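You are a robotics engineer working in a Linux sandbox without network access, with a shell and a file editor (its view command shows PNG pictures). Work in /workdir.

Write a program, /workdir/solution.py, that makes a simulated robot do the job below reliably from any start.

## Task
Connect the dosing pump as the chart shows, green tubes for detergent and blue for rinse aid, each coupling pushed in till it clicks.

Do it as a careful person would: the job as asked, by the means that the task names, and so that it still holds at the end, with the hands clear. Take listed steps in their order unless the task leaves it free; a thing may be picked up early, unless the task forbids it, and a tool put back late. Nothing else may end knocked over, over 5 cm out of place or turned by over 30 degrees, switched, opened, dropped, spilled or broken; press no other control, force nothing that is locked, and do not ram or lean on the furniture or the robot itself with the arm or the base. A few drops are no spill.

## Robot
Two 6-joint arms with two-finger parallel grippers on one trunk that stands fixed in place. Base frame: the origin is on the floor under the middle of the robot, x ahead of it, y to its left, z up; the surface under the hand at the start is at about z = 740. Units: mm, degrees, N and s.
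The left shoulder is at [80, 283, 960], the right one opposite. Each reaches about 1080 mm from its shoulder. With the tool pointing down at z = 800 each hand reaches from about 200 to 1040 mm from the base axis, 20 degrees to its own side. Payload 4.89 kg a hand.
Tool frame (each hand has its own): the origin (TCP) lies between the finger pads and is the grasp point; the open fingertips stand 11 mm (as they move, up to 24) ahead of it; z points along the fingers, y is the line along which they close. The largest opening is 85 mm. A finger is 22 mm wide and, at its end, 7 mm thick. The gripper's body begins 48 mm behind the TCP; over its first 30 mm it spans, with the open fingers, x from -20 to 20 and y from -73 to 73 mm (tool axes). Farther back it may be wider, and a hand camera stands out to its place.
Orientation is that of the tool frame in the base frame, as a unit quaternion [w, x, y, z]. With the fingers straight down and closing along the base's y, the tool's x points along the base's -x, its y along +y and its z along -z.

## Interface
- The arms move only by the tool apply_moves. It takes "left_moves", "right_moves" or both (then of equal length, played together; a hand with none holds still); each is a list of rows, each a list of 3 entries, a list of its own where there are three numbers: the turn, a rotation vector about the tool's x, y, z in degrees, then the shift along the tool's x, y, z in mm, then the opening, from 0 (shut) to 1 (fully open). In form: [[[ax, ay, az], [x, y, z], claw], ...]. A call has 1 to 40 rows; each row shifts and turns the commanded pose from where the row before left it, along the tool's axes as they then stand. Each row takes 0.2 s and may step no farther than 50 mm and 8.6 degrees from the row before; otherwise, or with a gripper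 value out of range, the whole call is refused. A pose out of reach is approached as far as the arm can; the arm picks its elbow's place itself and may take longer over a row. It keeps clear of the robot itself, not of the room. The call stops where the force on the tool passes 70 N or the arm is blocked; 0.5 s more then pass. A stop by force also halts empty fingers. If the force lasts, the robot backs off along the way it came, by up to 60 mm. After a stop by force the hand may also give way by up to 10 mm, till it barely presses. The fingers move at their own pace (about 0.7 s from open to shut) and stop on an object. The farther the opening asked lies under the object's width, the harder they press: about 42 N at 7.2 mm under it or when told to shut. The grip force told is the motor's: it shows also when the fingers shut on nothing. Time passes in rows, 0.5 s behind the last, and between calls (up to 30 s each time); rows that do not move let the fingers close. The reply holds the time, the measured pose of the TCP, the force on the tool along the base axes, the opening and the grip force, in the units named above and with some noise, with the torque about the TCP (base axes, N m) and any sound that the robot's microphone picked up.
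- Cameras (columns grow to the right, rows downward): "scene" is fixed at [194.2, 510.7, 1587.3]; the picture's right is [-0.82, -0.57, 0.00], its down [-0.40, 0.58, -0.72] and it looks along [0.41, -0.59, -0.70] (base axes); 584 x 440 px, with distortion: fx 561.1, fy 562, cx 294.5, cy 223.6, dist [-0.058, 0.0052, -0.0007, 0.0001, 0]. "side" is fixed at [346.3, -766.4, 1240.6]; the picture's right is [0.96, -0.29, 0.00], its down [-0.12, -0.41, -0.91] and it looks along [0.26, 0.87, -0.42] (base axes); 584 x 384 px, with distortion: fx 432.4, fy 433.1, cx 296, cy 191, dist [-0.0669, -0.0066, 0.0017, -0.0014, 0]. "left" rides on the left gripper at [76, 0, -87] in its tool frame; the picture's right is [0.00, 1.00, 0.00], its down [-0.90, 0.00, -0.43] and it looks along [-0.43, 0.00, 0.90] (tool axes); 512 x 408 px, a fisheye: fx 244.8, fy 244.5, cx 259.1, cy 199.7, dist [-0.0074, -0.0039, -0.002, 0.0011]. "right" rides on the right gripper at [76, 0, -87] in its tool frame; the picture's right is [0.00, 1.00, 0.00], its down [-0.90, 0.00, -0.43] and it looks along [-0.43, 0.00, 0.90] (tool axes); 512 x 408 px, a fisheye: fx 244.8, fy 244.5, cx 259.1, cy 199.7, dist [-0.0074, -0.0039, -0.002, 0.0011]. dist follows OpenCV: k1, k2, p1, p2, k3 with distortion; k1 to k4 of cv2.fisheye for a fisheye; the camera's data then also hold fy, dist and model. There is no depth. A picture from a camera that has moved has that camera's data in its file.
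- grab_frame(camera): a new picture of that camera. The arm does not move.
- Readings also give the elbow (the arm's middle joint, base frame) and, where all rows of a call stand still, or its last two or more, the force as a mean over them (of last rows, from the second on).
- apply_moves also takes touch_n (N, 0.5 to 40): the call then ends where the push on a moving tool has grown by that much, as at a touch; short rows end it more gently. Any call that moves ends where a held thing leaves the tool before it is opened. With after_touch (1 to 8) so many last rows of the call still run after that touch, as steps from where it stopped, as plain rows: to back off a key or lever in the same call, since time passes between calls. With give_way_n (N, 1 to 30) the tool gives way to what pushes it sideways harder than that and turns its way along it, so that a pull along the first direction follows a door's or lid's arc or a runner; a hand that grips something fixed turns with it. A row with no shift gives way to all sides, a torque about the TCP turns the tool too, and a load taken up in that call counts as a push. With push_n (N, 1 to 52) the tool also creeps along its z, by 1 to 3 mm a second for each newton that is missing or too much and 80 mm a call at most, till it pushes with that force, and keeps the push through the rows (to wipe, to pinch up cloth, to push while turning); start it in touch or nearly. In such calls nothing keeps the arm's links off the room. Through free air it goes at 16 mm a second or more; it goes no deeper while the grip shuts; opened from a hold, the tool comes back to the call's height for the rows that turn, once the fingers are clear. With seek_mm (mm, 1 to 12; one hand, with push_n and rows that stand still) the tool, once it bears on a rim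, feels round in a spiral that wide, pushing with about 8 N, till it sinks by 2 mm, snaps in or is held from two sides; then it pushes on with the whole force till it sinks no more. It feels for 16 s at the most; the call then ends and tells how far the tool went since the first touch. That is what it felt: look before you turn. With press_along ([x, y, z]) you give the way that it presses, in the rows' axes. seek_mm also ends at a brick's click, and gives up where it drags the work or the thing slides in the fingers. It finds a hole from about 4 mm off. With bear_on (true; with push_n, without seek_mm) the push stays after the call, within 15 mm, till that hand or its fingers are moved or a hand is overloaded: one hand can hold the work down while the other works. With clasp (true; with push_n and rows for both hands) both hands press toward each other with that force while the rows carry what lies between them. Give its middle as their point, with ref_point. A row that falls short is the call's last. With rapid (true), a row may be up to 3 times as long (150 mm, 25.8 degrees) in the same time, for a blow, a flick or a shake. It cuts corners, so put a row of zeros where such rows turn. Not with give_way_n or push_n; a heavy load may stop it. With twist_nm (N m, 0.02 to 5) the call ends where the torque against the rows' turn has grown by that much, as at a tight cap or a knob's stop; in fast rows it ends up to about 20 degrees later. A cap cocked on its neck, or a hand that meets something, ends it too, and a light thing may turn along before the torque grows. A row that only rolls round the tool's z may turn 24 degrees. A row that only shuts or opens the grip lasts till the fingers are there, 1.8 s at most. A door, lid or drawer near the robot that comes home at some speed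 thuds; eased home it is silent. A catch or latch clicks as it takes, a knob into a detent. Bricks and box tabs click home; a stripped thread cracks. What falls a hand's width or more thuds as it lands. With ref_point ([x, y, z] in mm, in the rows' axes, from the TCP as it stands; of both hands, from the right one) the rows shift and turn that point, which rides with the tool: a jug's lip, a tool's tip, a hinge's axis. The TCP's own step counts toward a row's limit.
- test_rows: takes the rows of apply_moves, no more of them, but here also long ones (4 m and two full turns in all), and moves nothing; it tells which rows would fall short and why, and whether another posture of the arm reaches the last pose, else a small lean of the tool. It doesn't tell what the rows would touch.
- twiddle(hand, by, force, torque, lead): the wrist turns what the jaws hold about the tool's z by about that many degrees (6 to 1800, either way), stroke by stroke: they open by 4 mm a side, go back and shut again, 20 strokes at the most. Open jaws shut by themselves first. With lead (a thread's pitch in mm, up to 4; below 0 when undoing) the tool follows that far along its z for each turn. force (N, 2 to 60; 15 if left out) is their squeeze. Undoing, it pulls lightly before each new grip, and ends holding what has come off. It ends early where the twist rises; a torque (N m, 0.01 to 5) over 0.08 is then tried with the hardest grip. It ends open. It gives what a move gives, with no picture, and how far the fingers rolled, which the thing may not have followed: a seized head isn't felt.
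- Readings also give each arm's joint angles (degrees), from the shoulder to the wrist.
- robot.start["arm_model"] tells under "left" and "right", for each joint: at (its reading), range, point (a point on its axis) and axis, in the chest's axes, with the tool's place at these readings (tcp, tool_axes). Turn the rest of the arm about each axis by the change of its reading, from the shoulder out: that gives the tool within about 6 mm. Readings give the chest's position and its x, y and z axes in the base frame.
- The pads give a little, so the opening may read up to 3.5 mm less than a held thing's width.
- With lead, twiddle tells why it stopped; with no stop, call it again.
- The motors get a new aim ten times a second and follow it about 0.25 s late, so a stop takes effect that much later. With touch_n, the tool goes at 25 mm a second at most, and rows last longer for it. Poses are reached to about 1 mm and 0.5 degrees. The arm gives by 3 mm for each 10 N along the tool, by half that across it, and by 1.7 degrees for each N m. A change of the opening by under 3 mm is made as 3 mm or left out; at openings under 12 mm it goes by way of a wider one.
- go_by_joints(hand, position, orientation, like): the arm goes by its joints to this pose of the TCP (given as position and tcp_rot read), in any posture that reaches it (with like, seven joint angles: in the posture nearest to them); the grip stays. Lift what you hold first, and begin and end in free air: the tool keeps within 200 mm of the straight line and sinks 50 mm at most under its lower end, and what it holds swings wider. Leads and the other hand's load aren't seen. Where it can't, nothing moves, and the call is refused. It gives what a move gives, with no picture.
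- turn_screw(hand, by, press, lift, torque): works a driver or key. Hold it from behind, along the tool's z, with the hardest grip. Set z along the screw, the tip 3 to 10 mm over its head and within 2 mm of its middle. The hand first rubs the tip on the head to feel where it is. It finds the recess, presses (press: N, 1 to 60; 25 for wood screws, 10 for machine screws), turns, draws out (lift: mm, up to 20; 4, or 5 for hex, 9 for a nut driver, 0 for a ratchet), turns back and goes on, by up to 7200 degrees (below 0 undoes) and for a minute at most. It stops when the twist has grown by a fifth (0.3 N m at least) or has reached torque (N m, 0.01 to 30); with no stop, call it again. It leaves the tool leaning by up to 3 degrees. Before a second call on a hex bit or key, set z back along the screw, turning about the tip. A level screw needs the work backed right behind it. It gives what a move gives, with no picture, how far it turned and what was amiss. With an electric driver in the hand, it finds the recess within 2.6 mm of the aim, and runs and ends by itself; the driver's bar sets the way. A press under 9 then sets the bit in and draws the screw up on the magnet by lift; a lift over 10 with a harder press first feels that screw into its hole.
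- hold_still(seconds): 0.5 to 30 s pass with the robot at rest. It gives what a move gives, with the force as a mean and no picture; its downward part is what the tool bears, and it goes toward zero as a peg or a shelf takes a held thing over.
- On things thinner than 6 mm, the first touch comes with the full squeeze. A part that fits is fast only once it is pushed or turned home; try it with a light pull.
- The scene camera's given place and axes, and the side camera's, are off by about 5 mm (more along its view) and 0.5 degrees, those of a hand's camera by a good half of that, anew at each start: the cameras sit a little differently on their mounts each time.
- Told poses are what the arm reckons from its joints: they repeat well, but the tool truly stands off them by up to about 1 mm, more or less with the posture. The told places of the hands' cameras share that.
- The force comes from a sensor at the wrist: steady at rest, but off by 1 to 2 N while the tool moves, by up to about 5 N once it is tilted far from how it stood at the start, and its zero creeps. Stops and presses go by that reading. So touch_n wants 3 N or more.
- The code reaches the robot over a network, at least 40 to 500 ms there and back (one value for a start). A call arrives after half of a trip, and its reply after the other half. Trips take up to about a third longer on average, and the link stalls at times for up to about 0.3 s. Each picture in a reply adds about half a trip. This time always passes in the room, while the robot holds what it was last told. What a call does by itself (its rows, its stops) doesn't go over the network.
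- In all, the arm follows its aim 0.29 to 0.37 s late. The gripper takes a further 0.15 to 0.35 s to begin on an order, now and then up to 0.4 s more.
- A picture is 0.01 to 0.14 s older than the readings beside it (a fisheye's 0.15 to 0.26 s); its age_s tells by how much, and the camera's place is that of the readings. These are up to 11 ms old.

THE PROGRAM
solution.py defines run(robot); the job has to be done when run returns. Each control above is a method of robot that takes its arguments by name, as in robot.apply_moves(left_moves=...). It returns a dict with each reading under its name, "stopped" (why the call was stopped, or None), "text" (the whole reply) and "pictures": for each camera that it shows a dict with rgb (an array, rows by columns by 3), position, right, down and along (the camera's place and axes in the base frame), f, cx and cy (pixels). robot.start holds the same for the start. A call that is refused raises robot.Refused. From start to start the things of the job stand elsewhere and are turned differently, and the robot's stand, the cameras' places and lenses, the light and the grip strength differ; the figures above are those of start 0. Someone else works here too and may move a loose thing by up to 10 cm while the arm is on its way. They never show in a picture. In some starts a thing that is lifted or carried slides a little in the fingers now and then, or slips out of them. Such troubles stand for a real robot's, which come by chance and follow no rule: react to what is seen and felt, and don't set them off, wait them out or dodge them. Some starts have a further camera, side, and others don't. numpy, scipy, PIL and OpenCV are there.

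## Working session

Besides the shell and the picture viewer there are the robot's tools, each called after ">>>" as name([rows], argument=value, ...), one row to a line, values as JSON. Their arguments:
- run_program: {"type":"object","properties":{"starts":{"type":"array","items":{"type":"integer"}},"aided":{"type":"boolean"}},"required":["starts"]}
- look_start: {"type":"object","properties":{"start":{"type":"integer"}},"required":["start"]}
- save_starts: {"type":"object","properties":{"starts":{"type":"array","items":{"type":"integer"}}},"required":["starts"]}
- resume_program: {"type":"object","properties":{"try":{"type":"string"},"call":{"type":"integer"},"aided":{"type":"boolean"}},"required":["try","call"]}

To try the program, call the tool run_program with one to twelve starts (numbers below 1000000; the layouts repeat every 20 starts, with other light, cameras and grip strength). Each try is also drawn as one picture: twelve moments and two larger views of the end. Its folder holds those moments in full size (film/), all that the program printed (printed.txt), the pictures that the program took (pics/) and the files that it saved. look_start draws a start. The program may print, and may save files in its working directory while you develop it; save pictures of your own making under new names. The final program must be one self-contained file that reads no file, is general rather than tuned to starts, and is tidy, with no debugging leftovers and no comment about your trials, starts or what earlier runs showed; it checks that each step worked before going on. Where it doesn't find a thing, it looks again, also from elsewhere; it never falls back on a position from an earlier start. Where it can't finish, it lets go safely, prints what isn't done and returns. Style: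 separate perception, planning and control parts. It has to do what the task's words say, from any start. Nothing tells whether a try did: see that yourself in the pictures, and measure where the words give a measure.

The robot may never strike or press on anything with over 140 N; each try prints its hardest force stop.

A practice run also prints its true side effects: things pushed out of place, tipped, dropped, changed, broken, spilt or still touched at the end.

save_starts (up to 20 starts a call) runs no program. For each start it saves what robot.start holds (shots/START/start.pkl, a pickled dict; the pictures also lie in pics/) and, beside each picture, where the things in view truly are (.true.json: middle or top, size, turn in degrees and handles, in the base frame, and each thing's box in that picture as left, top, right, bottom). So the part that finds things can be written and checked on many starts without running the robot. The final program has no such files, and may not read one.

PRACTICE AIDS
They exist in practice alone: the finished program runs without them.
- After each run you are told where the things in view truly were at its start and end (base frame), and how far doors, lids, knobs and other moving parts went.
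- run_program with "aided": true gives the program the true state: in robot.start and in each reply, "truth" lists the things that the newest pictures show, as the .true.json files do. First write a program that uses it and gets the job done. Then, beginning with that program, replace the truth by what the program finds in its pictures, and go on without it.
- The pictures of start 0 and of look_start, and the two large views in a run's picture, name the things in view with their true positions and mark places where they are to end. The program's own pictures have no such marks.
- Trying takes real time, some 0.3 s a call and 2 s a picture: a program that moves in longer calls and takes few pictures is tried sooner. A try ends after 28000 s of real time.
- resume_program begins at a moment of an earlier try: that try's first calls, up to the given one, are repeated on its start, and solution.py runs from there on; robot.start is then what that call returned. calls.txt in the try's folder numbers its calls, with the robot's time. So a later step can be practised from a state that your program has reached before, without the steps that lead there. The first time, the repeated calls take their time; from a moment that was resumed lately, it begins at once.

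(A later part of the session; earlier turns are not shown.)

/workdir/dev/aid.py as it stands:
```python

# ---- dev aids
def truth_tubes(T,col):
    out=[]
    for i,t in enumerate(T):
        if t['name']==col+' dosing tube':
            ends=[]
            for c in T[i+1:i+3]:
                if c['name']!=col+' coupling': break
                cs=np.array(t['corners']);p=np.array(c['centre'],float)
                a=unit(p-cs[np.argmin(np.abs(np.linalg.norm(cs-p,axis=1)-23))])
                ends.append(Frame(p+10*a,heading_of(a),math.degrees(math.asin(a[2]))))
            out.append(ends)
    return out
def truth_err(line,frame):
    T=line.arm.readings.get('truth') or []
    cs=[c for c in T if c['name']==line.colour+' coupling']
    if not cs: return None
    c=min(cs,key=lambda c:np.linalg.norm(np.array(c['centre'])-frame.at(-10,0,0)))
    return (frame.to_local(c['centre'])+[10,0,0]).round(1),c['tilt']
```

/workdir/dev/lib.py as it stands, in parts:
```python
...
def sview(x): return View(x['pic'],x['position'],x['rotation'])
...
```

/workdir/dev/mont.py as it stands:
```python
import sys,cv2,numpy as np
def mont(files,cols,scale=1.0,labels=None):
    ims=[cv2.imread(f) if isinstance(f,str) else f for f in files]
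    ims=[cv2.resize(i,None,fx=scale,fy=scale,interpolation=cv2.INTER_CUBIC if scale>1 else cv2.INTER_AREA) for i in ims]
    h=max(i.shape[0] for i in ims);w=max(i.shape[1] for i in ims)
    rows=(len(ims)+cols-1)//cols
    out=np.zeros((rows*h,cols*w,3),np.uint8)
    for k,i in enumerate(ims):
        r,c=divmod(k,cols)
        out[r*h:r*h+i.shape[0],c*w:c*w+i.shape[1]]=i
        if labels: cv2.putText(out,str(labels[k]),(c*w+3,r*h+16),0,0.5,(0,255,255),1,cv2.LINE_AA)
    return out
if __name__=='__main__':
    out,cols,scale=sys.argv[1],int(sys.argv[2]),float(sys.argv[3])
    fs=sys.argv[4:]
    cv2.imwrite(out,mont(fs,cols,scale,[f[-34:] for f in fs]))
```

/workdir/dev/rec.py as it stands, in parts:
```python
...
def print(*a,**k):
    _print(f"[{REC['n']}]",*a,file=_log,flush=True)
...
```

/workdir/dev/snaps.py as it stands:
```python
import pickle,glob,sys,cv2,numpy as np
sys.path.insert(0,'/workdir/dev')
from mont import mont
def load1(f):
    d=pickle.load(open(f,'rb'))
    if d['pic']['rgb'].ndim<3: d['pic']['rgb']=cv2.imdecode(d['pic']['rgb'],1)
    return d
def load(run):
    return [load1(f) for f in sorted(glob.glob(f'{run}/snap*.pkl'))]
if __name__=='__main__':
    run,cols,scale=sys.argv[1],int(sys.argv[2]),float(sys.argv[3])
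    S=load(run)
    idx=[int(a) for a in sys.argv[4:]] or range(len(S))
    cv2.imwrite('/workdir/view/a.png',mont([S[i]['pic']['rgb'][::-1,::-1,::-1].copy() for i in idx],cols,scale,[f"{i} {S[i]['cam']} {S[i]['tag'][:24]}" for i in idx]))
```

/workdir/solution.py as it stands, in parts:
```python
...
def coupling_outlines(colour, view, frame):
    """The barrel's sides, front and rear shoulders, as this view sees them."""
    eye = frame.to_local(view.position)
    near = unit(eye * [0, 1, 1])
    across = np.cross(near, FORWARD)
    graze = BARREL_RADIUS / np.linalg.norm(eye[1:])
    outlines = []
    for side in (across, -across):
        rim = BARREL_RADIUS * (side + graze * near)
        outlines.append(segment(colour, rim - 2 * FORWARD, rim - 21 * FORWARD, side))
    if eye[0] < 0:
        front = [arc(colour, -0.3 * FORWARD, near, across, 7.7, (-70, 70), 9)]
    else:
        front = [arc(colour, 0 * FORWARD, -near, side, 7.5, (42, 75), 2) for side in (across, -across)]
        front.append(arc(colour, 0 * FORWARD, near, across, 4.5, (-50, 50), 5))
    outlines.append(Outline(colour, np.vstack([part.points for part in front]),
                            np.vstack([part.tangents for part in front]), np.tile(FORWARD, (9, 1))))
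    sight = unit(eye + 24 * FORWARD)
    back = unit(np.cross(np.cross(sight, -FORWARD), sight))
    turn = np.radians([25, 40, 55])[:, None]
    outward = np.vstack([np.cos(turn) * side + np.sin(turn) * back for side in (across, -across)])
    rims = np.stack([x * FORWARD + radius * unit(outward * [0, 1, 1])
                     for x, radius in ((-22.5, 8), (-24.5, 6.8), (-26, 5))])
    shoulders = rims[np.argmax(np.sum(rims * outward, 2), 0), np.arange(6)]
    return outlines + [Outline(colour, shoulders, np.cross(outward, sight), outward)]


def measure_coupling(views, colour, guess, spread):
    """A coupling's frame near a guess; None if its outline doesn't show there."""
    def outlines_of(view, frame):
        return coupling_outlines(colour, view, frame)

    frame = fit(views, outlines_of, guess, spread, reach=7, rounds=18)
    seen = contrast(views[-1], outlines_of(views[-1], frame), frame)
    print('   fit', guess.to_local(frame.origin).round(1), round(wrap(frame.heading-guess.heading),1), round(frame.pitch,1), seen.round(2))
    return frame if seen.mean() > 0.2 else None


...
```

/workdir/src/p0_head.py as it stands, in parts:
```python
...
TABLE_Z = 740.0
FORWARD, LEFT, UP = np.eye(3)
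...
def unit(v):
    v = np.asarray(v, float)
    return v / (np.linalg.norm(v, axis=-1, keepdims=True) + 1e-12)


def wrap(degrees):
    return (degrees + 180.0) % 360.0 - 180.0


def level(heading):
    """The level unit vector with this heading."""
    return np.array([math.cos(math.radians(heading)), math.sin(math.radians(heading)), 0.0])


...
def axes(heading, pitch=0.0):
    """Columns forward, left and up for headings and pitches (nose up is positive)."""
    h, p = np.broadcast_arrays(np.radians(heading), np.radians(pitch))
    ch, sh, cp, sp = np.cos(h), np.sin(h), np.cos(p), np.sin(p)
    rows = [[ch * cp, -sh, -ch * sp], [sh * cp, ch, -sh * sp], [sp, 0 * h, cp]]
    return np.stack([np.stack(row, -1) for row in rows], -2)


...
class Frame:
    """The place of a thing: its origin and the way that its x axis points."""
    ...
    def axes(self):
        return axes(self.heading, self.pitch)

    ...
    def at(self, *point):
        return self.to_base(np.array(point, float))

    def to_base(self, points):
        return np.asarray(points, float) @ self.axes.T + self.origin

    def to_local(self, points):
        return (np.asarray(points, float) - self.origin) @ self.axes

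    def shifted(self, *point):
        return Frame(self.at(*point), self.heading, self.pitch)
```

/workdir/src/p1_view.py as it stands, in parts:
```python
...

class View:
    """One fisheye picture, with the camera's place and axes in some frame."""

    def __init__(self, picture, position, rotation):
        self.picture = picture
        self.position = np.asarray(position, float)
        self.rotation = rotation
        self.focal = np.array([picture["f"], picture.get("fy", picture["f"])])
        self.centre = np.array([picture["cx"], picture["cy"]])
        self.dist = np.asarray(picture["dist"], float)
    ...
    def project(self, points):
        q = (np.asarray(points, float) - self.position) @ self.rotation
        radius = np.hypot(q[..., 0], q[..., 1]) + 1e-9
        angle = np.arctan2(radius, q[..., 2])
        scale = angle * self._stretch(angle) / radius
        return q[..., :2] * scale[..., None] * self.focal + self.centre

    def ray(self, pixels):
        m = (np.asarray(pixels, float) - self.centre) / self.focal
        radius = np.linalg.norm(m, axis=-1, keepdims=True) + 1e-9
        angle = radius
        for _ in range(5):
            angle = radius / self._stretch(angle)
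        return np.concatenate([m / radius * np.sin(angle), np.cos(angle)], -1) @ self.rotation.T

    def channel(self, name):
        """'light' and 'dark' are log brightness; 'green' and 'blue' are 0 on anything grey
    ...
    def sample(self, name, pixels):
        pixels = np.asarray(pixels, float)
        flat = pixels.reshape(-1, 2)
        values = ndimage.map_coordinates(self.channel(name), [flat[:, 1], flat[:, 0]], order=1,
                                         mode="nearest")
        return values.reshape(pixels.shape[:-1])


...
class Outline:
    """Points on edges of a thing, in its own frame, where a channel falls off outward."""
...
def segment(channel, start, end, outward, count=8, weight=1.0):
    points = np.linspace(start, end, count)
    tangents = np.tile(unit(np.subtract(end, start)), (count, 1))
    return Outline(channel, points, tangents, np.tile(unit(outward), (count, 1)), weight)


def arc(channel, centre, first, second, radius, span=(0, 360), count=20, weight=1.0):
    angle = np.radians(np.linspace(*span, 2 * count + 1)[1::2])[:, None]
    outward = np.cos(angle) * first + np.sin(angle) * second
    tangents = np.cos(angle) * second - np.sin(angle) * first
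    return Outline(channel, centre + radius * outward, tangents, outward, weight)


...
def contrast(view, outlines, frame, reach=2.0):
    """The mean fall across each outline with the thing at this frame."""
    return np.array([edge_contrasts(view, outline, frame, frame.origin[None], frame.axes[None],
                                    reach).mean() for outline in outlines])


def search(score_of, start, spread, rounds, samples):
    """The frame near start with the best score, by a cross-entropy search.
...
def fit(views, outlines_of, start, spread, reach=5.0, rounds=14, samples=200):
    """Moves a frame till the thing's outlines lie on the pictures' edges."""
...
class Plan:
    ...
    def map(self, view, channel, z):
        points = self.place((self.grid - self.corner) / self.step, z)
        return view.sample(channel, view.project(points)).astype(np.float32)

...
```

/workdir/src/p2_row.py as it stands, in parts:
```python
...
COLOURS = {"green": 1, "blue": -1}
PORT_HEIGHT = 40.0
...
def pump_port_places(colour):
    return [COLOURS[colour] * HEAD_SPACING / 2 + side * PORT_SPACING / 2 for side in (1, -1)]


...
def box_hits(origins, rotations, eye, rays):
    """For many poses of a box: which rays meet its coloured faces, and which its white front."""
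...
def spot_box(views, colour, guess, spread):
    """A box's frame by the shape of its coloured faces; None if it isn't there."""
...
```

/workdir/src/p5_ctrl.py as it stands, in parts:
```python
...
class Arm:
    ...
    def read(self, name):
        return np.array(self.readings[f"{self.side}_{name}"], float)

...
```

View /workdir/view/a.png

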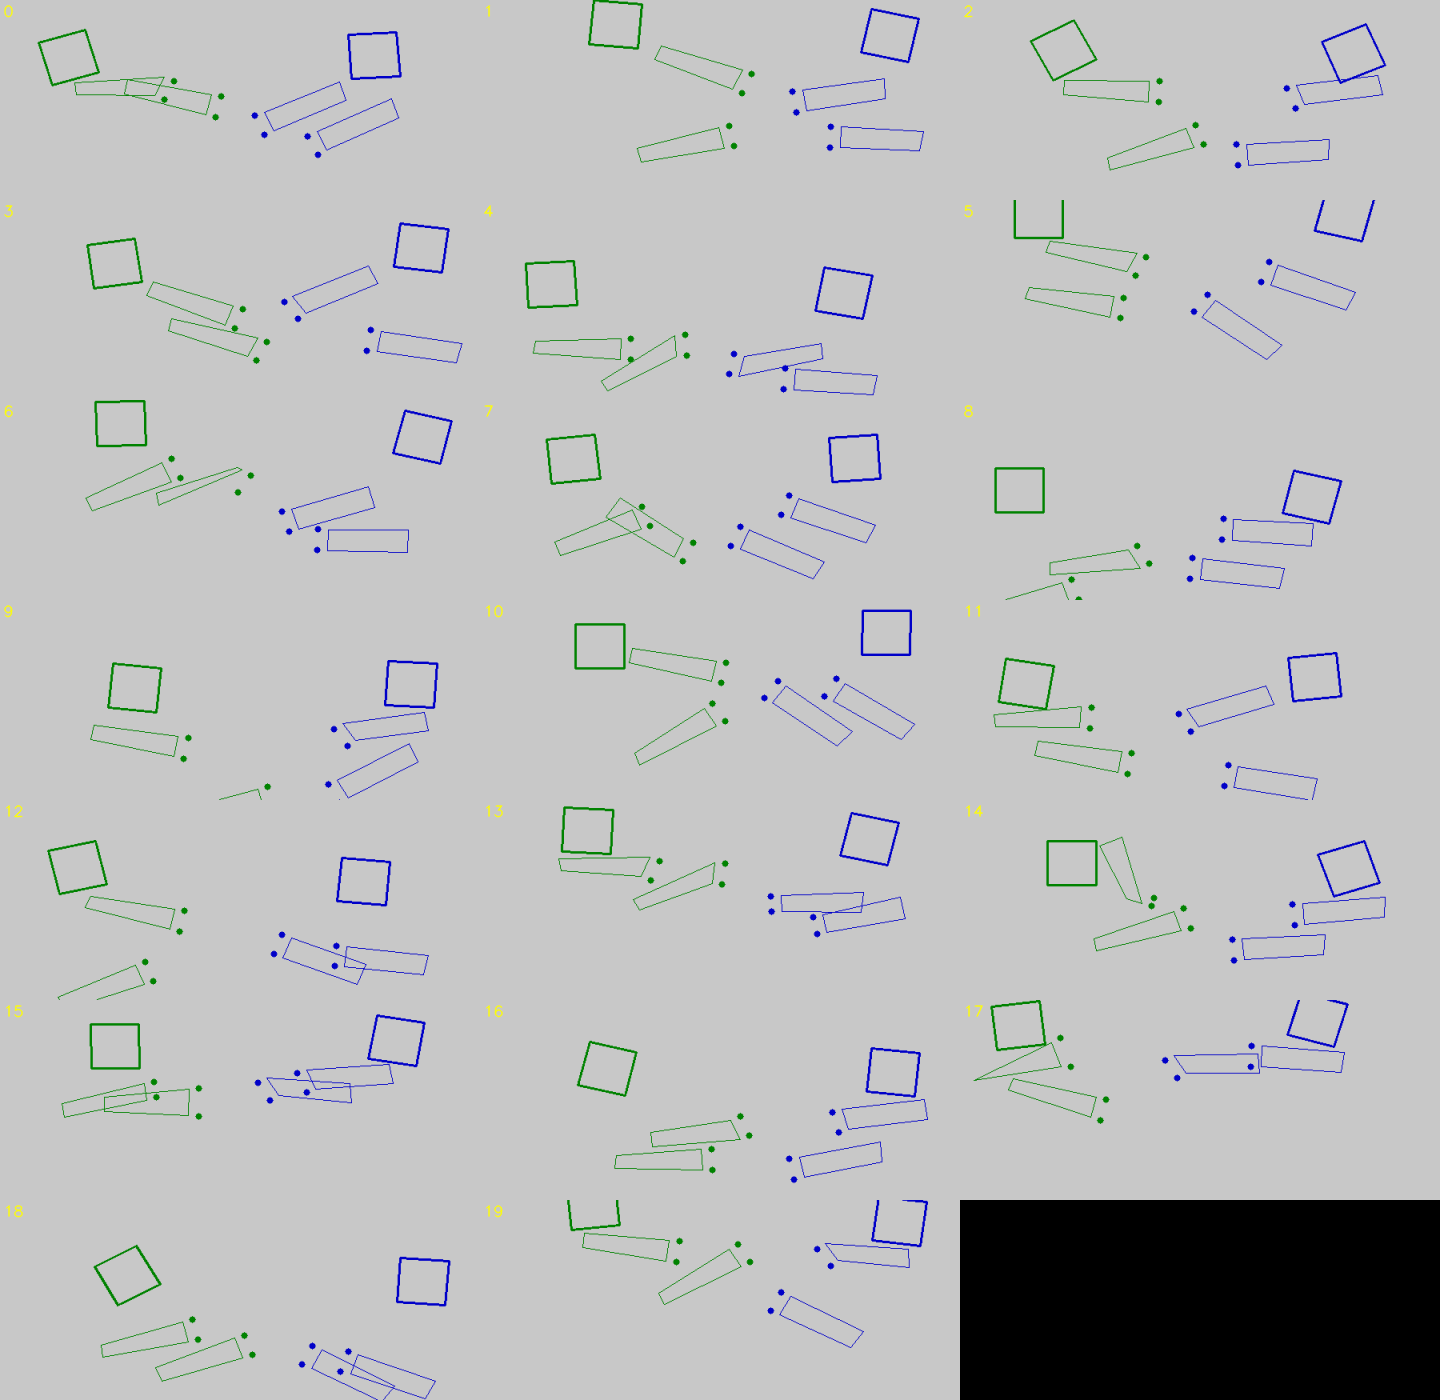

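```bash
cd /workdir && head -30 runs/010_start0/log.txt | cut -c1-220; cat runs/011_start0/log.txt | grep ' R ' | cut -c1-120; du -sh runs; df -h /workdir | tail -1
```

```text
[2] Frame(origin=array([686.,  27., 780.]), heading=np.int64(0), pitch=0.0) {'green': Frame(origin=array([651.97638792, 370.90649962, 780.        ]), heading=np.float64(15.33040902097694), pitch=np.float64(0.0)), 'blue':
[3]    calib [-0.2  2.9 -3.4] 0.24
[4]    calib [-0.4  2.8 -3.2] 0.33
[7]    pump Frame(origin=array([688.77536104,  30.18017056, 779.84730212]), heading=np.float64(-0.22794062108933905), pitch=np.float64(0.0)) inj [  -0.6 -199.9    0. ]
[9]   tubes [[(None, -229.0, -200.0, -32.0, 119), (None, -183.0, -176.0, -32.0, 118)], [(None, -180.0, -78.0, -32.0, 115), (None, -131.0, -56.0, -32.0, 113)]]
[9] blue box [-131.  -56.  -32.] 113 t 25.0
[10]    fit [-1.  -0.2  0. ] 0.7 0.0 [0.86 0.51 0.74 0.63]
[11]    fit [-1.3  0.1  2.2] 0.4 2.9 [0.76 0.4  0.66 0.47]
[11]    truth err (array([ 2.1,  0.2, -1.8]), 90)
[11]    down stopped in row 1 (right hand): the force on the tool changed by as much as was asked; the commanded pose now lies on the row's line, as far along as the tool got [ 0.4 -0.3  0.3]
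[11]    grip 15.6 [ 0.8 -0.4  3.3] [ 0.1 -0.3  1. ] (array([ 2.6,  0. , -1. ]), 90)
[12]    inhand truth 16.0 [ 0.3 -0.  -1. ] (array([ 1.8,  0.4, -0.4]), 90)
[12]    fit [-2.2  0.1  2.3] 0.4 0.2 [0.11 0.06 0.45 0.2 ]
[12]    hole [0.  1.  0.4] [1.07]
[12]    entry 0 8.2 True [ 0.4 -0.8 -0.4]
[12]    push None [10.8 -0.3 -0.7] [-7.5 -1.5  1.1]  55.4
[12]    push None [26.9 -0.  -0.3] [-8.5 -0.7 -0.3]  57.5
[12]    push None [33.3  1.9 -0.2] [-23.6   2.3   3.1] heard: snap 59.6
[12]    eased [-1.4  4.4 -1.5] (array([35.,  2.,  0.]), 91)
[14]   tubes [[(None, -213.0, -203.0, -32.0, 47), (None, -181.0, -237.0, -32.0, 45)], [(None, -121.0, -187.0, -32.0, 58), ('box', 3.0, -335.0, 0.0, 2)]]
[14] blue IN [-121. -187.  -32.] 58 t 69.8
[15]    fit [-0.8  0.4  0. ] 2.1 0.0 [0.7  0.73 0.69 0.74]
[16]    fit [-0.8 -0.3  1.4] 0.4 1.5 [0.58 0.63 0.53 0.57]
[16]    truth err (array([ 1.6,  0.2, -1.2]), 90)
[16]    down stopped in row 1 (right hand): the force on the tool changed by as much as was asked; the commanded pose now lies on the row's line, as far along as the tool got [-0.2 -0.3  0.2]
[16]    grip 15.6 [ 0.6 -1.2  3. ] [-0.2 -0.4  1. ] (array([ 2.1,  0.3, -0.9]), 90)
[17]    inhand truth 15.6 [ 0.5  0.  -0.8] (array([ 2.4, -0.3, -0.1]), 90)
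[17]    fit [ 1.  -0.   1.1] -0.2 0.0 [0.13 0.13 0.49 0.2 ]
[17]    hole [-0.   0.2  0.1] [1.01]
[17]    entry 0 7.9 True [-0.3 -0.7 -0.2]
[11] R hang 420 free [-215.   -9.   50.] 49 -71 minx -260 15.6
[12] R hang 350 free [-266.   87.   14.] 84 -67 minx -286 15.6
[13] R hang 300 free [-296.   34.  -56.] 112 -76 minx -293 15.6
[14] R hang 250 free [-292.   43.  -88.] 90 -77 minx -295 15.6
[15] R hang 200 free [-291.   47. -149.] 90 -78 minx -296 15.6
[16] R hang 150 free [-204.   18. -201.] 26 -63 minx -291 15.6
[17] R lay -60 0 0 free [-157.  164.    8.] 62 0 minx -261 15.6
[18] R lay -60 0 45 free [-283.    9. -202.] 63 -84 minx -289 15.6
[19] R lay -60 100 0 free [-221.  198.    8.] 83 0 minx -271 15.6
[20] R lay -60 100 45 free [-123.  154.    8.] 49 0 minx -261 15.6
[21] R lay -60 200 0 free [-143.  232.    8.] 65 0 minx -254 15.6
[22] R lay -60 200 45 free [-162.  188.    8.] 63 0 minx -263 15.6
[23] R lay -130 0 0 free [-145.  200.    8.] 59 0 minx -264 15.6
[24] R lay -130 0 45 free [-172.  169.    8.] 65 0 minx -264 15.6
[25] R lay -130 100 0 free [-201.  199.    8.] 75 0 minx -267 15.6
[26] R lay -130 100 45 free [-191.  164.    8.] 72 0 minx -262 15.6
[27] R lay -130 200 0 free [-186.  235.    8.] 75 0 minx -264 15.6
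[28] R lay -130 200 45 free [-200.  196.    8.] 75 0 minx -266 15.6
727M	runs
/dev/vda        252G  2.2G   79G   3% /
```

```bash
cd /workdir && cat > dev/mkds.py <<'E'
from lib import *
D=[]
for run in sorted(glob.glob('runs/010_*'))+['runs/008_start2']:
    S=load(run);log=open(run+'/log.txt').read() if os.path.exists(run+'/log.txt') else open(run+'/printed.txt').read()
    pumps=[Frame(np.array(eval(m[0])),float(m[1])) for m in re.findall(r'pump Frame\(origin=array\((\[.*?\])\), heading=np.float64\((.*?)\)',log)]
    box={}
    for i,x in enumerate(S[:-1]):
        if 'survey' in x['tag'] and 'survey' in S[i+1]['tag']:
            col='green' if x['cam']=='left' else 'blue';side=COLOURS[col]
            if len(pumps)<1+(col=='green'): continue
            pump=pumps[int(col=='green')]
            if abs(pump.to_local(x['position'])[1])>150: continue
            V=[sview(x),sview(S[i+1])]
            b=None
            for g,sp in ([(box[col],(8,8,0,5,0))] if col in box else [])+[(pump.shifted(-30,side*330,0),(40,40,0,20,0))]:
                b=b or spot_box(V,col,g,sp)
            if b is None: print('nobox',run,i);continue
            box[col]=b
            pl=pump_port_places(col);ports={'IN':pump.shifted(0,pl[0],0),'OUT':pump.shifted(0,pl[1],0),'injector':pump.shifted(0,side*200,0),'box':b}
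            tt=[truth_tubes(y['state']['truth'],col) for y in (x,S[i+1])]
            tt=max(tt,key=lambda t:sum(map(len,t)))
            fr=lambda f:(f.origin,f.heading,f.pitch)
            D.append(dict(run=run,snaps=[i,i+1],col=col,pump=fr(pump),ports={k:fr(v) for k,v in ports.items()},truth=[[fr(f) for f in t] for t in tt]))
pickle.dump(D,open('dev/ds.pkl','wb'));print(len(D))
E
time python3 dev/mkds.py
```

```text
110
real	0m14.805s
user	0m26.962s
sys	0m0.780s
```

```bash
cd /workdir && cat >> dev/lib.py <<'E'

def dataset(path='/workdir/dev/ds.pkl'):
    D=pickle.load(open(path,'rb'))
    for d in D:
        d['pump']=Frame(*d['pump']);d['ports']={k:Frame(*v) for k,v in d['ports'].items()}
        d['truth']=[[Frame(*f) for f in t] for t in d['truth']]
    return D
def dviews(d): return [sview(load1(f"/workdir/{d['run']}/snap{i:03d}.pkl")) for i in d['snaps']]
E
python3 - <<'E'
import sys;sys.path.insert(0,'dev')
from lib import *
D=dataset();seen=set()
for d in D:
    if (d['run'],d['col']) in seen: continue
    seen.add((d['run'],d['col']))
    V=dviews(d);F=[f for t in d['truth'] for f in t];c=d['col']
    o=[]
    for v in V:
        def s(ch,x,ys=(0,)): return np.median([max(v.sample(ch,v.project(f.at(x,y,0))) for y in ys) for f in F]).round(2)
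        o+=[s(c+' hue',-12),s(c+' hue',-55,np.arange(-8,9)),s(c,-12),s(c,-55,np.arange(-8,9)),s(c+' hue',8),s('plain',8),'|']
    print(d['run'][9:],c,*o)
E
```

```text
start0 blue 1.02 0.79 1.11 0.91 0.01 0.92 | 0.9 0.77 1.24 0.98 0.02 1.15 |
start0 green 0.85 0.6 1.02 0.75 -0.01 1.11 | 0.71 0.49 0.94 0.65 0.0 1.18 |
start12 blue 1.02 0.78 1.18 0.97 0.0 0.98 | 1.05 0.85 1.28 0.99 0.02 1.11 |
start12 green 0.83 0.69 0.97 0.81 0.0 1.17 | 0.68 0.53 0.92 0.71 -0.01 1.24 |
start13 blue 1.01 0.84 1.12 1.0 0.01 0.84 | 0.93 0.86 1.23 1.0 0.03 1.19 |
start13 green 0.84 0.61 1.04 0.76 -0.01 1.12 | 0.7 0.48 0.96 0.64 -0.0 1.2 |
start14 blue 0.93 0.73 1.19 0.91 -0.0 0.99 | 0.99 0.73 1.12 0.82 -0.01 0.89 |
start14 green 0.81 0.57 1.03 0.76 -0.01 1.15 | 0.77 0.54 0.96 0.69 -0.01 1.11 |
start15 blue 1.02 0.58 1.19 0.74 -0.0 0.92 | 0.95 0.45 1.18 0.52 0.12 0.96 |
start15 green 0.86 0.72 1.04 0.86 -0.0 1.13 | 0.75 0.62 1.03 0.84 -0.0 1.26 |
start17 blue 0.99 0.77 1.19 0.97 0.01 0.94 | 0.95 0.79 1.16 0.88 0.01 0.99 |
start17 green 0.83 0.66 1.01 0.79 0.0 1.06 | 0.8 0.6 1.01 0.8 0.0 1.08 |
start18 blue 1.0 0.79 1.26 1.02 0.01 0.99 | 1.06 0.89 1.28 1.0 0.07 1.03 |
start18 green 0.74 0.63 0.97 0.79 -0.02 1.23 | 0.68 0.52 0.89 0.68 0.03 1.17 |
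start3 blue 0.97 0.68 1.18 0.91 0.01 0.94 | 0.94 0.69 1.2 0.89 0.01 1.0 |
start3 green 0.83 0.63 1.04 0.77 -0.01 1.14 | 0.7 0.51 0.94 0.67 0.0 1.13 |
start4 blue 0.98 0.81 1.21 1.0 0.01 1.05 | 1.03 0.89 1.27 1.03 0.12 0.97 |
start6 blue 0.97 0.73 1.15 0.87 0.01 0.9 | 0.92 0.71 1.14 0.81 0.06 1.09 |
start6 green 0.81 0.68 1.04 0.84 -0.02 1.12 | 0.67 0.62 0.98 0.78 -0.01 1.2 |
start7 blue 0.96 0.72 1.21 0.86 0.01 1.04 | 1.04 0.75 1.22 0.87 0.02 0.99 |
start8 blue 0.94 0.67 1.05 0.81 -0.0 0.79 | 0.99 0.59 1.17 0.7 0.02 0.99 |
start8 green 0.84 0.66 0.88 0.82 -0.01 0.71 | 0.81 0.59 0.97 0.76 0.0 1.03 |
start2 blue 1.01 0.72 1.15 0.88 0.0 0.82 | 0.99 0.66 1.17 0.76 0.04 0.94 |
start2 green 0.8 0.64 1.0 0.76 -0.01 1.09 | 0.61 0.53 0.93 0.69 -0.01 1.35 |
```

```bash
cd /workdir && cat > src/p3_tubes.py <<'E'


# ----------------------------------------------------------------------------
# Perception: the tubes and their couplings
# ----------------------------------------------------------------------------
# A coupling's frame lies in the front of its barrel and points to its tip, so a coupling that
# is pushed home has the frame of its port.

TIP_LENGTH, BARREL_LENGTH, BARREL_RADIUS = 14.0, 26.0, 8.0
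TUBE_LENGTH, TUBE_RADIUS = 440.0, 3.0
TRACE_STEP = 8.0
BENCH_FRONT = -290.0


@dataclass(eq=False)
class End:
    """One end of a tube: its coupling, the port that this sits in, and the tube's way from it."""
    frame: Frame
    port: str = None
    other: "End" = None
    path: np.ndarray = None


class Sight:
    """Several views taken together, which tell where in space there is tube of a colour."""

    def __init__(self, views, boxes):
        self.views, self.tints = views, {colour: [] for colour in COLOURS}
        for view in views:
            rows, columns = view.channel("plain").shape
            rays = view.ray(np.stack(np.meshgrid(range(columns), range(rows)), -1).reshape(-1, 2))
            on_box = sum(box_hits(box.origin[None], box.axes[None], view.position,
                                  rays.astype(np.float32))[0] for box in boxes)
            unknown = ndimage.binary_dilation(on_box.reshape(rows, columns), iterations=3,
                                              border_value=1)
            for colour, tints in self.tints.items():
                tint = np.maximum(view.channel(colour), view.channel(colour + " hue")) / 0.85
                tints.append(np.where(unknown, np.nan, np.clip(tint, 0, 1)))

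    def tint_by_view(self, colour, points):
        """From 0 (bare) to 1 (tube) in each view; nan where a view can't tell."""
        return np.array([interpolate(tint, view.project(points))
                         for view, tint in zip(self.views, self.tints[colour])])

    def tint(self, colour, points):
        """What the views make of these points together, with the most weight on the least."""
        tints = self.tint_by_view(colour, points)
        known = np.isfinite(tints)
        least = np.where(known, tints, 1).min(0)
        mean = np.where(known, tints, 0).sum(0) / np.maximum(known.sum(0), 1)
        trust = np.minimum(known.sum(0) / 2, 1)
        return trust * (least + mean) / 2 + (1 - trust) * 0.3

    def holds_tube(self, points):
        """Whether a tube of either colour shows at these points from every side."""
        tints = np.array([self.tint_by_view(colour, points) for colour in COLOURS])
        return (np.nan_to_num(tints, nan=1).min(1).max(0) > 0.4) & np.isfinite(tints).any((0, 1))


def coupling_outlines(colour, view, frame):
    """The barrel's sides, front and rear shoulders, as this view sees them."""
    eye = frame.to_local(view.position)
    near = unit(eye * [0, 1, 1])
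    across = np.cross(near, FORWARD)
    graze = BARREL_RADIUS / np.linalg.norm(eye[1:])
    outlines = []
    for side in (across, -across):
        rim = BARREL_RADIUS * (side + graze * near)
        outlines.append(segment(colour, rim - 2 * FORWARD, rim - 21 * FORWARD, side))
    if eye[0] < 0:
        front = [arc(colour, -0.3 * FORWARD, near, across, 7.7, (-70, 70), 9)]
    else:
        front = [arc(colour, 0 * FORWARD, -near, side, 7.5, (42, 75), 2) for side in (across, -across)]
        front.append(arc(colour, 0 * FORWARD, near, across, 4.5, (-50, 50), 5))
    outlines.append(Outline(colour, np.vstack([part.points for part in front]),
                            np.vstack([part.tangents for part in front]), np.tile(FORWARD, (9, 1))))
    sight = unit(eye + 24 * FORWARD)
    back = unit(np.cross(np.cross(sight, -FORWARD), sight))
    turn = np.radians([25, 40, 55])[:, None]
    outward = np.vstack([np.cos(turn) * side + np.sin(turn) * back for side in (across, -across)])
    rims = np.stack([x * FORWARD + radius * unit(outward * [0, 1, 1])
                     for x, radius in ((-22.5, 8), (-24.5, 6.8), (-26, 5))])
    shoulders = rims[np.argmax(np.sum(rims * outward, 2), 0), np.arange(6)]
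    return outlines + [Outline(colour, shoulders, np.cross(outward, sight), outward)]


def measure_coupling(views, colour, guess, spread, reach=7, rounds=18):
    """A coupling's frame near a guess; None if its outline doesn't show there."""
    def outlines_of(view, frame):
        return coupling_outlines(colour, view, frame)

    frame = fit(views, outlines_of, guess, spread, reach, rounds)
    seen = contrast(views[-1], outlines_of(views[-1], frame), frame)
    return frame if seen.mean() > 0.2 else None


def grid(*ticks):
    return np.stack(np.meshgrid(*ticks, indexing="ij"), -1).reshape(-1, len(ticks))


COUPLING_TEMPLATE = (
    (grid((-20, -15, -10, -5), (-5, 0, 5), [0]), 1.0),
    (grid((-29, -34, -40), [0], [0]), 0.3),
    (grid((6, 9, 12), (-1.5, 1.5), [0]), -0.6),
    (grid((5, 10), (-6.5, 6.5), [0]), -0.3),
    (grid((-20, -12, -4), (-11.5, 11.5), [0]), -0.3))


def likeness(sight, colour, origins, rotations):
    """How much the views look like a loose coupling at each of many poses; 1.3 at best."""
    points = np.vstack([part for part, _ in COUPLING_TEMPLATE])
    weights = np.concatenate([[weight / len(part)] * len(part) for part, weight in COUPLING_TEMPLATE])
    return sight.tint(colour, points @ rotations.transpose(0, 2, 1) + origins[:, None]) @ weights


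def spot_couplings(sight, colour, pump):
    """The frames of what look like loose couplings, with their likeness, the likeliest first."""
    middles = pump.to_base(grid(np.arange(-330, 110, 3), np.arange(-600, 660, 3),
                                np.arange(BARREL_RADIUS, 70, 8) - PORT_HEIGHT))
    for offsets in ([(0, 0, 0)], [(4, 0, 0), (-4, 0, 0), (0, 4, 0), (0, -4, 0)]):
        middles = middles[np.mean([sight.tint(colour, middles + o) for o in offsets], 0) > 0.65]
    if not len(middles):
        return []
    headings = np.arange(0, 360, 15)
    scores = np.array([likeness(sight, colour, middles + 12 * level(heading), axes([heading]))
                       for heading in headings])
    found = []
    for _ in range(12):
        turn, index = np.unravel_index(scores.argmax(), scores.shape)
        if scores[turn, index] < 0.55:
            break
        guess = Frame(middles[index], headings[turn]).shifted(12, 0, 0)
        frame = search(lambda origins, rotations, *_: likeness(sight, colour, origins, rotations),
                       guess, (3, 2, 4, 8, 8), rounds=8, samples=120)
        found.append((likeness(sight, colour, frame.origin[None], frame.axes[None])[0], frame))
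        scores[:, np.linalg.norm((middles - frame.at(-12, 0, 0)) * [1, 1, 0.3], axis=1) < 11] = 0
        scores[:, index] = 0
    return sorted(found, key=lambda pair: -pair[0])


def is_occupied(sight, colour, port):
    barrel = port.to_base(grid((-22, -17, -12, -7), (-4, 0, 4), [0]))
    return sight.tint(colour, barrel).mean() > 0.7


def trace(sight, colour, coupling, pump, beam=300):
    """The likeliest ways of a tube from a coupling: their points, last directions and scores."""
    bends = grid((-28, -16, -7, 0, 7, 16, 28), (-12, 0, 12))
    stiffness = (bends[:, 0] / 40) ** 2 + (bends[:, 1] / 45) ** 2
    paths = coupling.at(-BARREL_LENGTH, 0, 0)[None, None]
    angles, scores = np.array([[coupling.heading + 180, -coupling.pitch]]), np.zeros(1)
    for _ in range(round((TUBE_LENGTH - 2 * BARREL_LENGTH) / TRACE_STEP)):
        angles = (angles[:, None] + bends).reshape(-1, 2)
        parents = np.repeat(np.arange(len(paths)), len(bends))
        points = paths[parents, -1] + TRACE_STEP * axes(*angles.T)[:, :, 0]
        height = points[:, 2] - TABLE_Z - TUBE_RADIUS
        lying = (height < 0) & (pump.to_local(points)[:, 0] > BENCH_FRONT)
        points[lying, 2], angles[lying, 1], height[lying] = TABLE_Z + TUBE_RADIUS, 0, 0
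        scores = ((scores[:, None] - stiffness).ravel() + sight.tint(colour, points)
                  - 0.003 * abs(height) - (angles[:, 1] / 120) ** 2)
        order = np.argsort(-scores)
        cells = np.column_stack([points / [4, 4, 8], wrap(angles) / 18]).round().astype(np.int64)
        firsts = np.unique(cells[order] @ 1000 ** np.arange(5), return_index=True)[1]
        keep = order[np.sort(firsts)[:beam]]
        paths = np.concatenate([paths[parents[keep]], points[keep, None]], 1)
        angles, scores = angles[keep], scores[keep]
    return paths, axes(*angles.T)[:, :, 0], scores
E
python3 - <<'E'
import re
s=open('/workdir/src/p1_view.py').read()
s=s.replace('''        pixels = np.asarray(pixels, float)
        flat = pixels.reshape(-1, 2)
        values = ndimage.map_coordinates(self.channel(name), [flat[:, 1], flat[:, 0]], order=1,
                                         mode="nearest")
        return values.reshape(pixels.shape[:-1])
''','''        return interpolate(self.channel(name), pixels)
''')
s=s.replace('''class View:
''','''def interpolate(image, pixels):
    pixels = np.asarray(pixels, float)
    flat = pixels.reshape(-1, 2)
    values = ndimage.map_coordinates(image, [flat[:, 1], flat[:, 0]], order=1, mode="nearest")
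    return values.reshape(pixels.shape[:-1])


class View:
''')
open('/workdir/src/p1_view.py','w').write(s)
E
cat > dev/t5.py <<'E'
from lib import *
D=dataset();T=[];Fp=[];t0=time.time()
for k,d in enumerate(D[::int(sys.argv[1])]):
    V=dviews(d);c=d['col'];S=Sight(V,[d['ports']['box']])
    found=spot_couplings(S,c,d['pump'])
    F=[f for t in d['truth'] for f in t]
    occ={n for n,p in d['ports'].items() if is_occupied(S,c,p)}
    tocc={n for n,p in d['ports'].items() if any(np.linalg.norm(p.origin-f.origin)<8 for f in F)}
    if occ!=tocc: print('OCC',d['run'],d['snaps'],occ,tocc)
    found=[(s,f) for s,f in found if not any(np.linalg.norm(f.at(-12,0,0)-d['ports'][n].at(-12,0,0))<16 for n in occ)]
    used=set()
    for f in F:
        if any(np.linalg.norm(p.origin-f.origin)<8 for p in d['ports'].values()): continue
        m=[(i,s,g) for i,(s,g) in enumerate(found) if np.linalg.norm(g.origin-f.origin)<10 and abs(wrap(g.heading-f.heading))<35]
        if not m: print('MISS',d['run'],d['snaps'],d['pump'].to_local(f.origin).round(),round(f.pitch));continue
        i,s,g=m[0];used.add(i);T.append([s,*f.to_local(g.origin),wrap(g.heading-f.heading),g.pitch])
        if s<0.95: print('low',d['run'],d['snaps'],d['pump'].to_local(f.origin).round(),round(s,2))
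    for i,(s,g) in enumerate(found):
        if i not in used:
            Fp.append(s)
            if s>0.9: print('FP',d['run'],d['snaps'],d['pump'].to_local(g.origin).round(),round(g.heading),round(s,2))
T=np.array(T);print(len(T),T.mean(0).round(2),T.std(0).round(2),np.percentile(T[:,0],[1,5,20,50]).round(2));print(len(Fp),np.percentile(Fp,[50,80,95,99]).round(2),time.time()-t0)
E
python3 dev/t5.py 1
```

```text
FP runs/010_start0 [7, 8] [ 48. -24.  41.] 92 1.07
FP runs/010_start0 [7, 8] [ 55. -21.  38.] 89 1.07
FP runs/010_start0 [7, 8] [112. -10.   1.] 46 1.04
FP runs/010_start0 [7, 8] [102. -12.   8.] 45 1.04
FP runs/010_start0 [7, 8] [ 92. -16.  16.] 49 1.02
FP runs/010_start0 [7, 8] [ 86. -18.  20.] 49 1.01
FP runs/010_start0 [7, 8] [-174. -110.  -29.] 268 0.99
FP runs/010_start0 [7, 8] [-127.  -86.  -32.] 265 0.98
FP runs/010_start0 [12, 13] [ 48. -26.  38.] 97 1.07
FP runs/010_start0 [12, 13] [ 49. -87.  31.] 266 1.06
FP runs/010_start0 [12, 13] [ 54. -22.  35.] 95 1.06
FP runs/010_start0 [12, 13] [111. -10.  -0.] 51 1.03
FP runs/010_start0 [12, 13] [100. -14.   8.] 49 1.02
FP runs/010_start0 [12, 13] [ 93. -16.  13.] 51 1.01
FP runs/010_start0 [17, 18] [ 48. -25.  38.] 97 1.07
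FP runs/010_start0 [17, 18] [111. -11.   1.] 43 1.04
FP runs/010_start0 [17, 18] [ 99. -15.   8.] 48 1.04
FP runs/010_start0 [17, 18] [ 90. -17.  15.] 46 1.03
FP runs/010_start0 [17, 18] [ 53. -24.  28.] 101 1.01
FP runs/010_start0 [17, 18] [ 83. -19.  20.] 48 1.0
FP runs/010_start0 [22, 23] [-134.  -47.  -24.] 62 1.26
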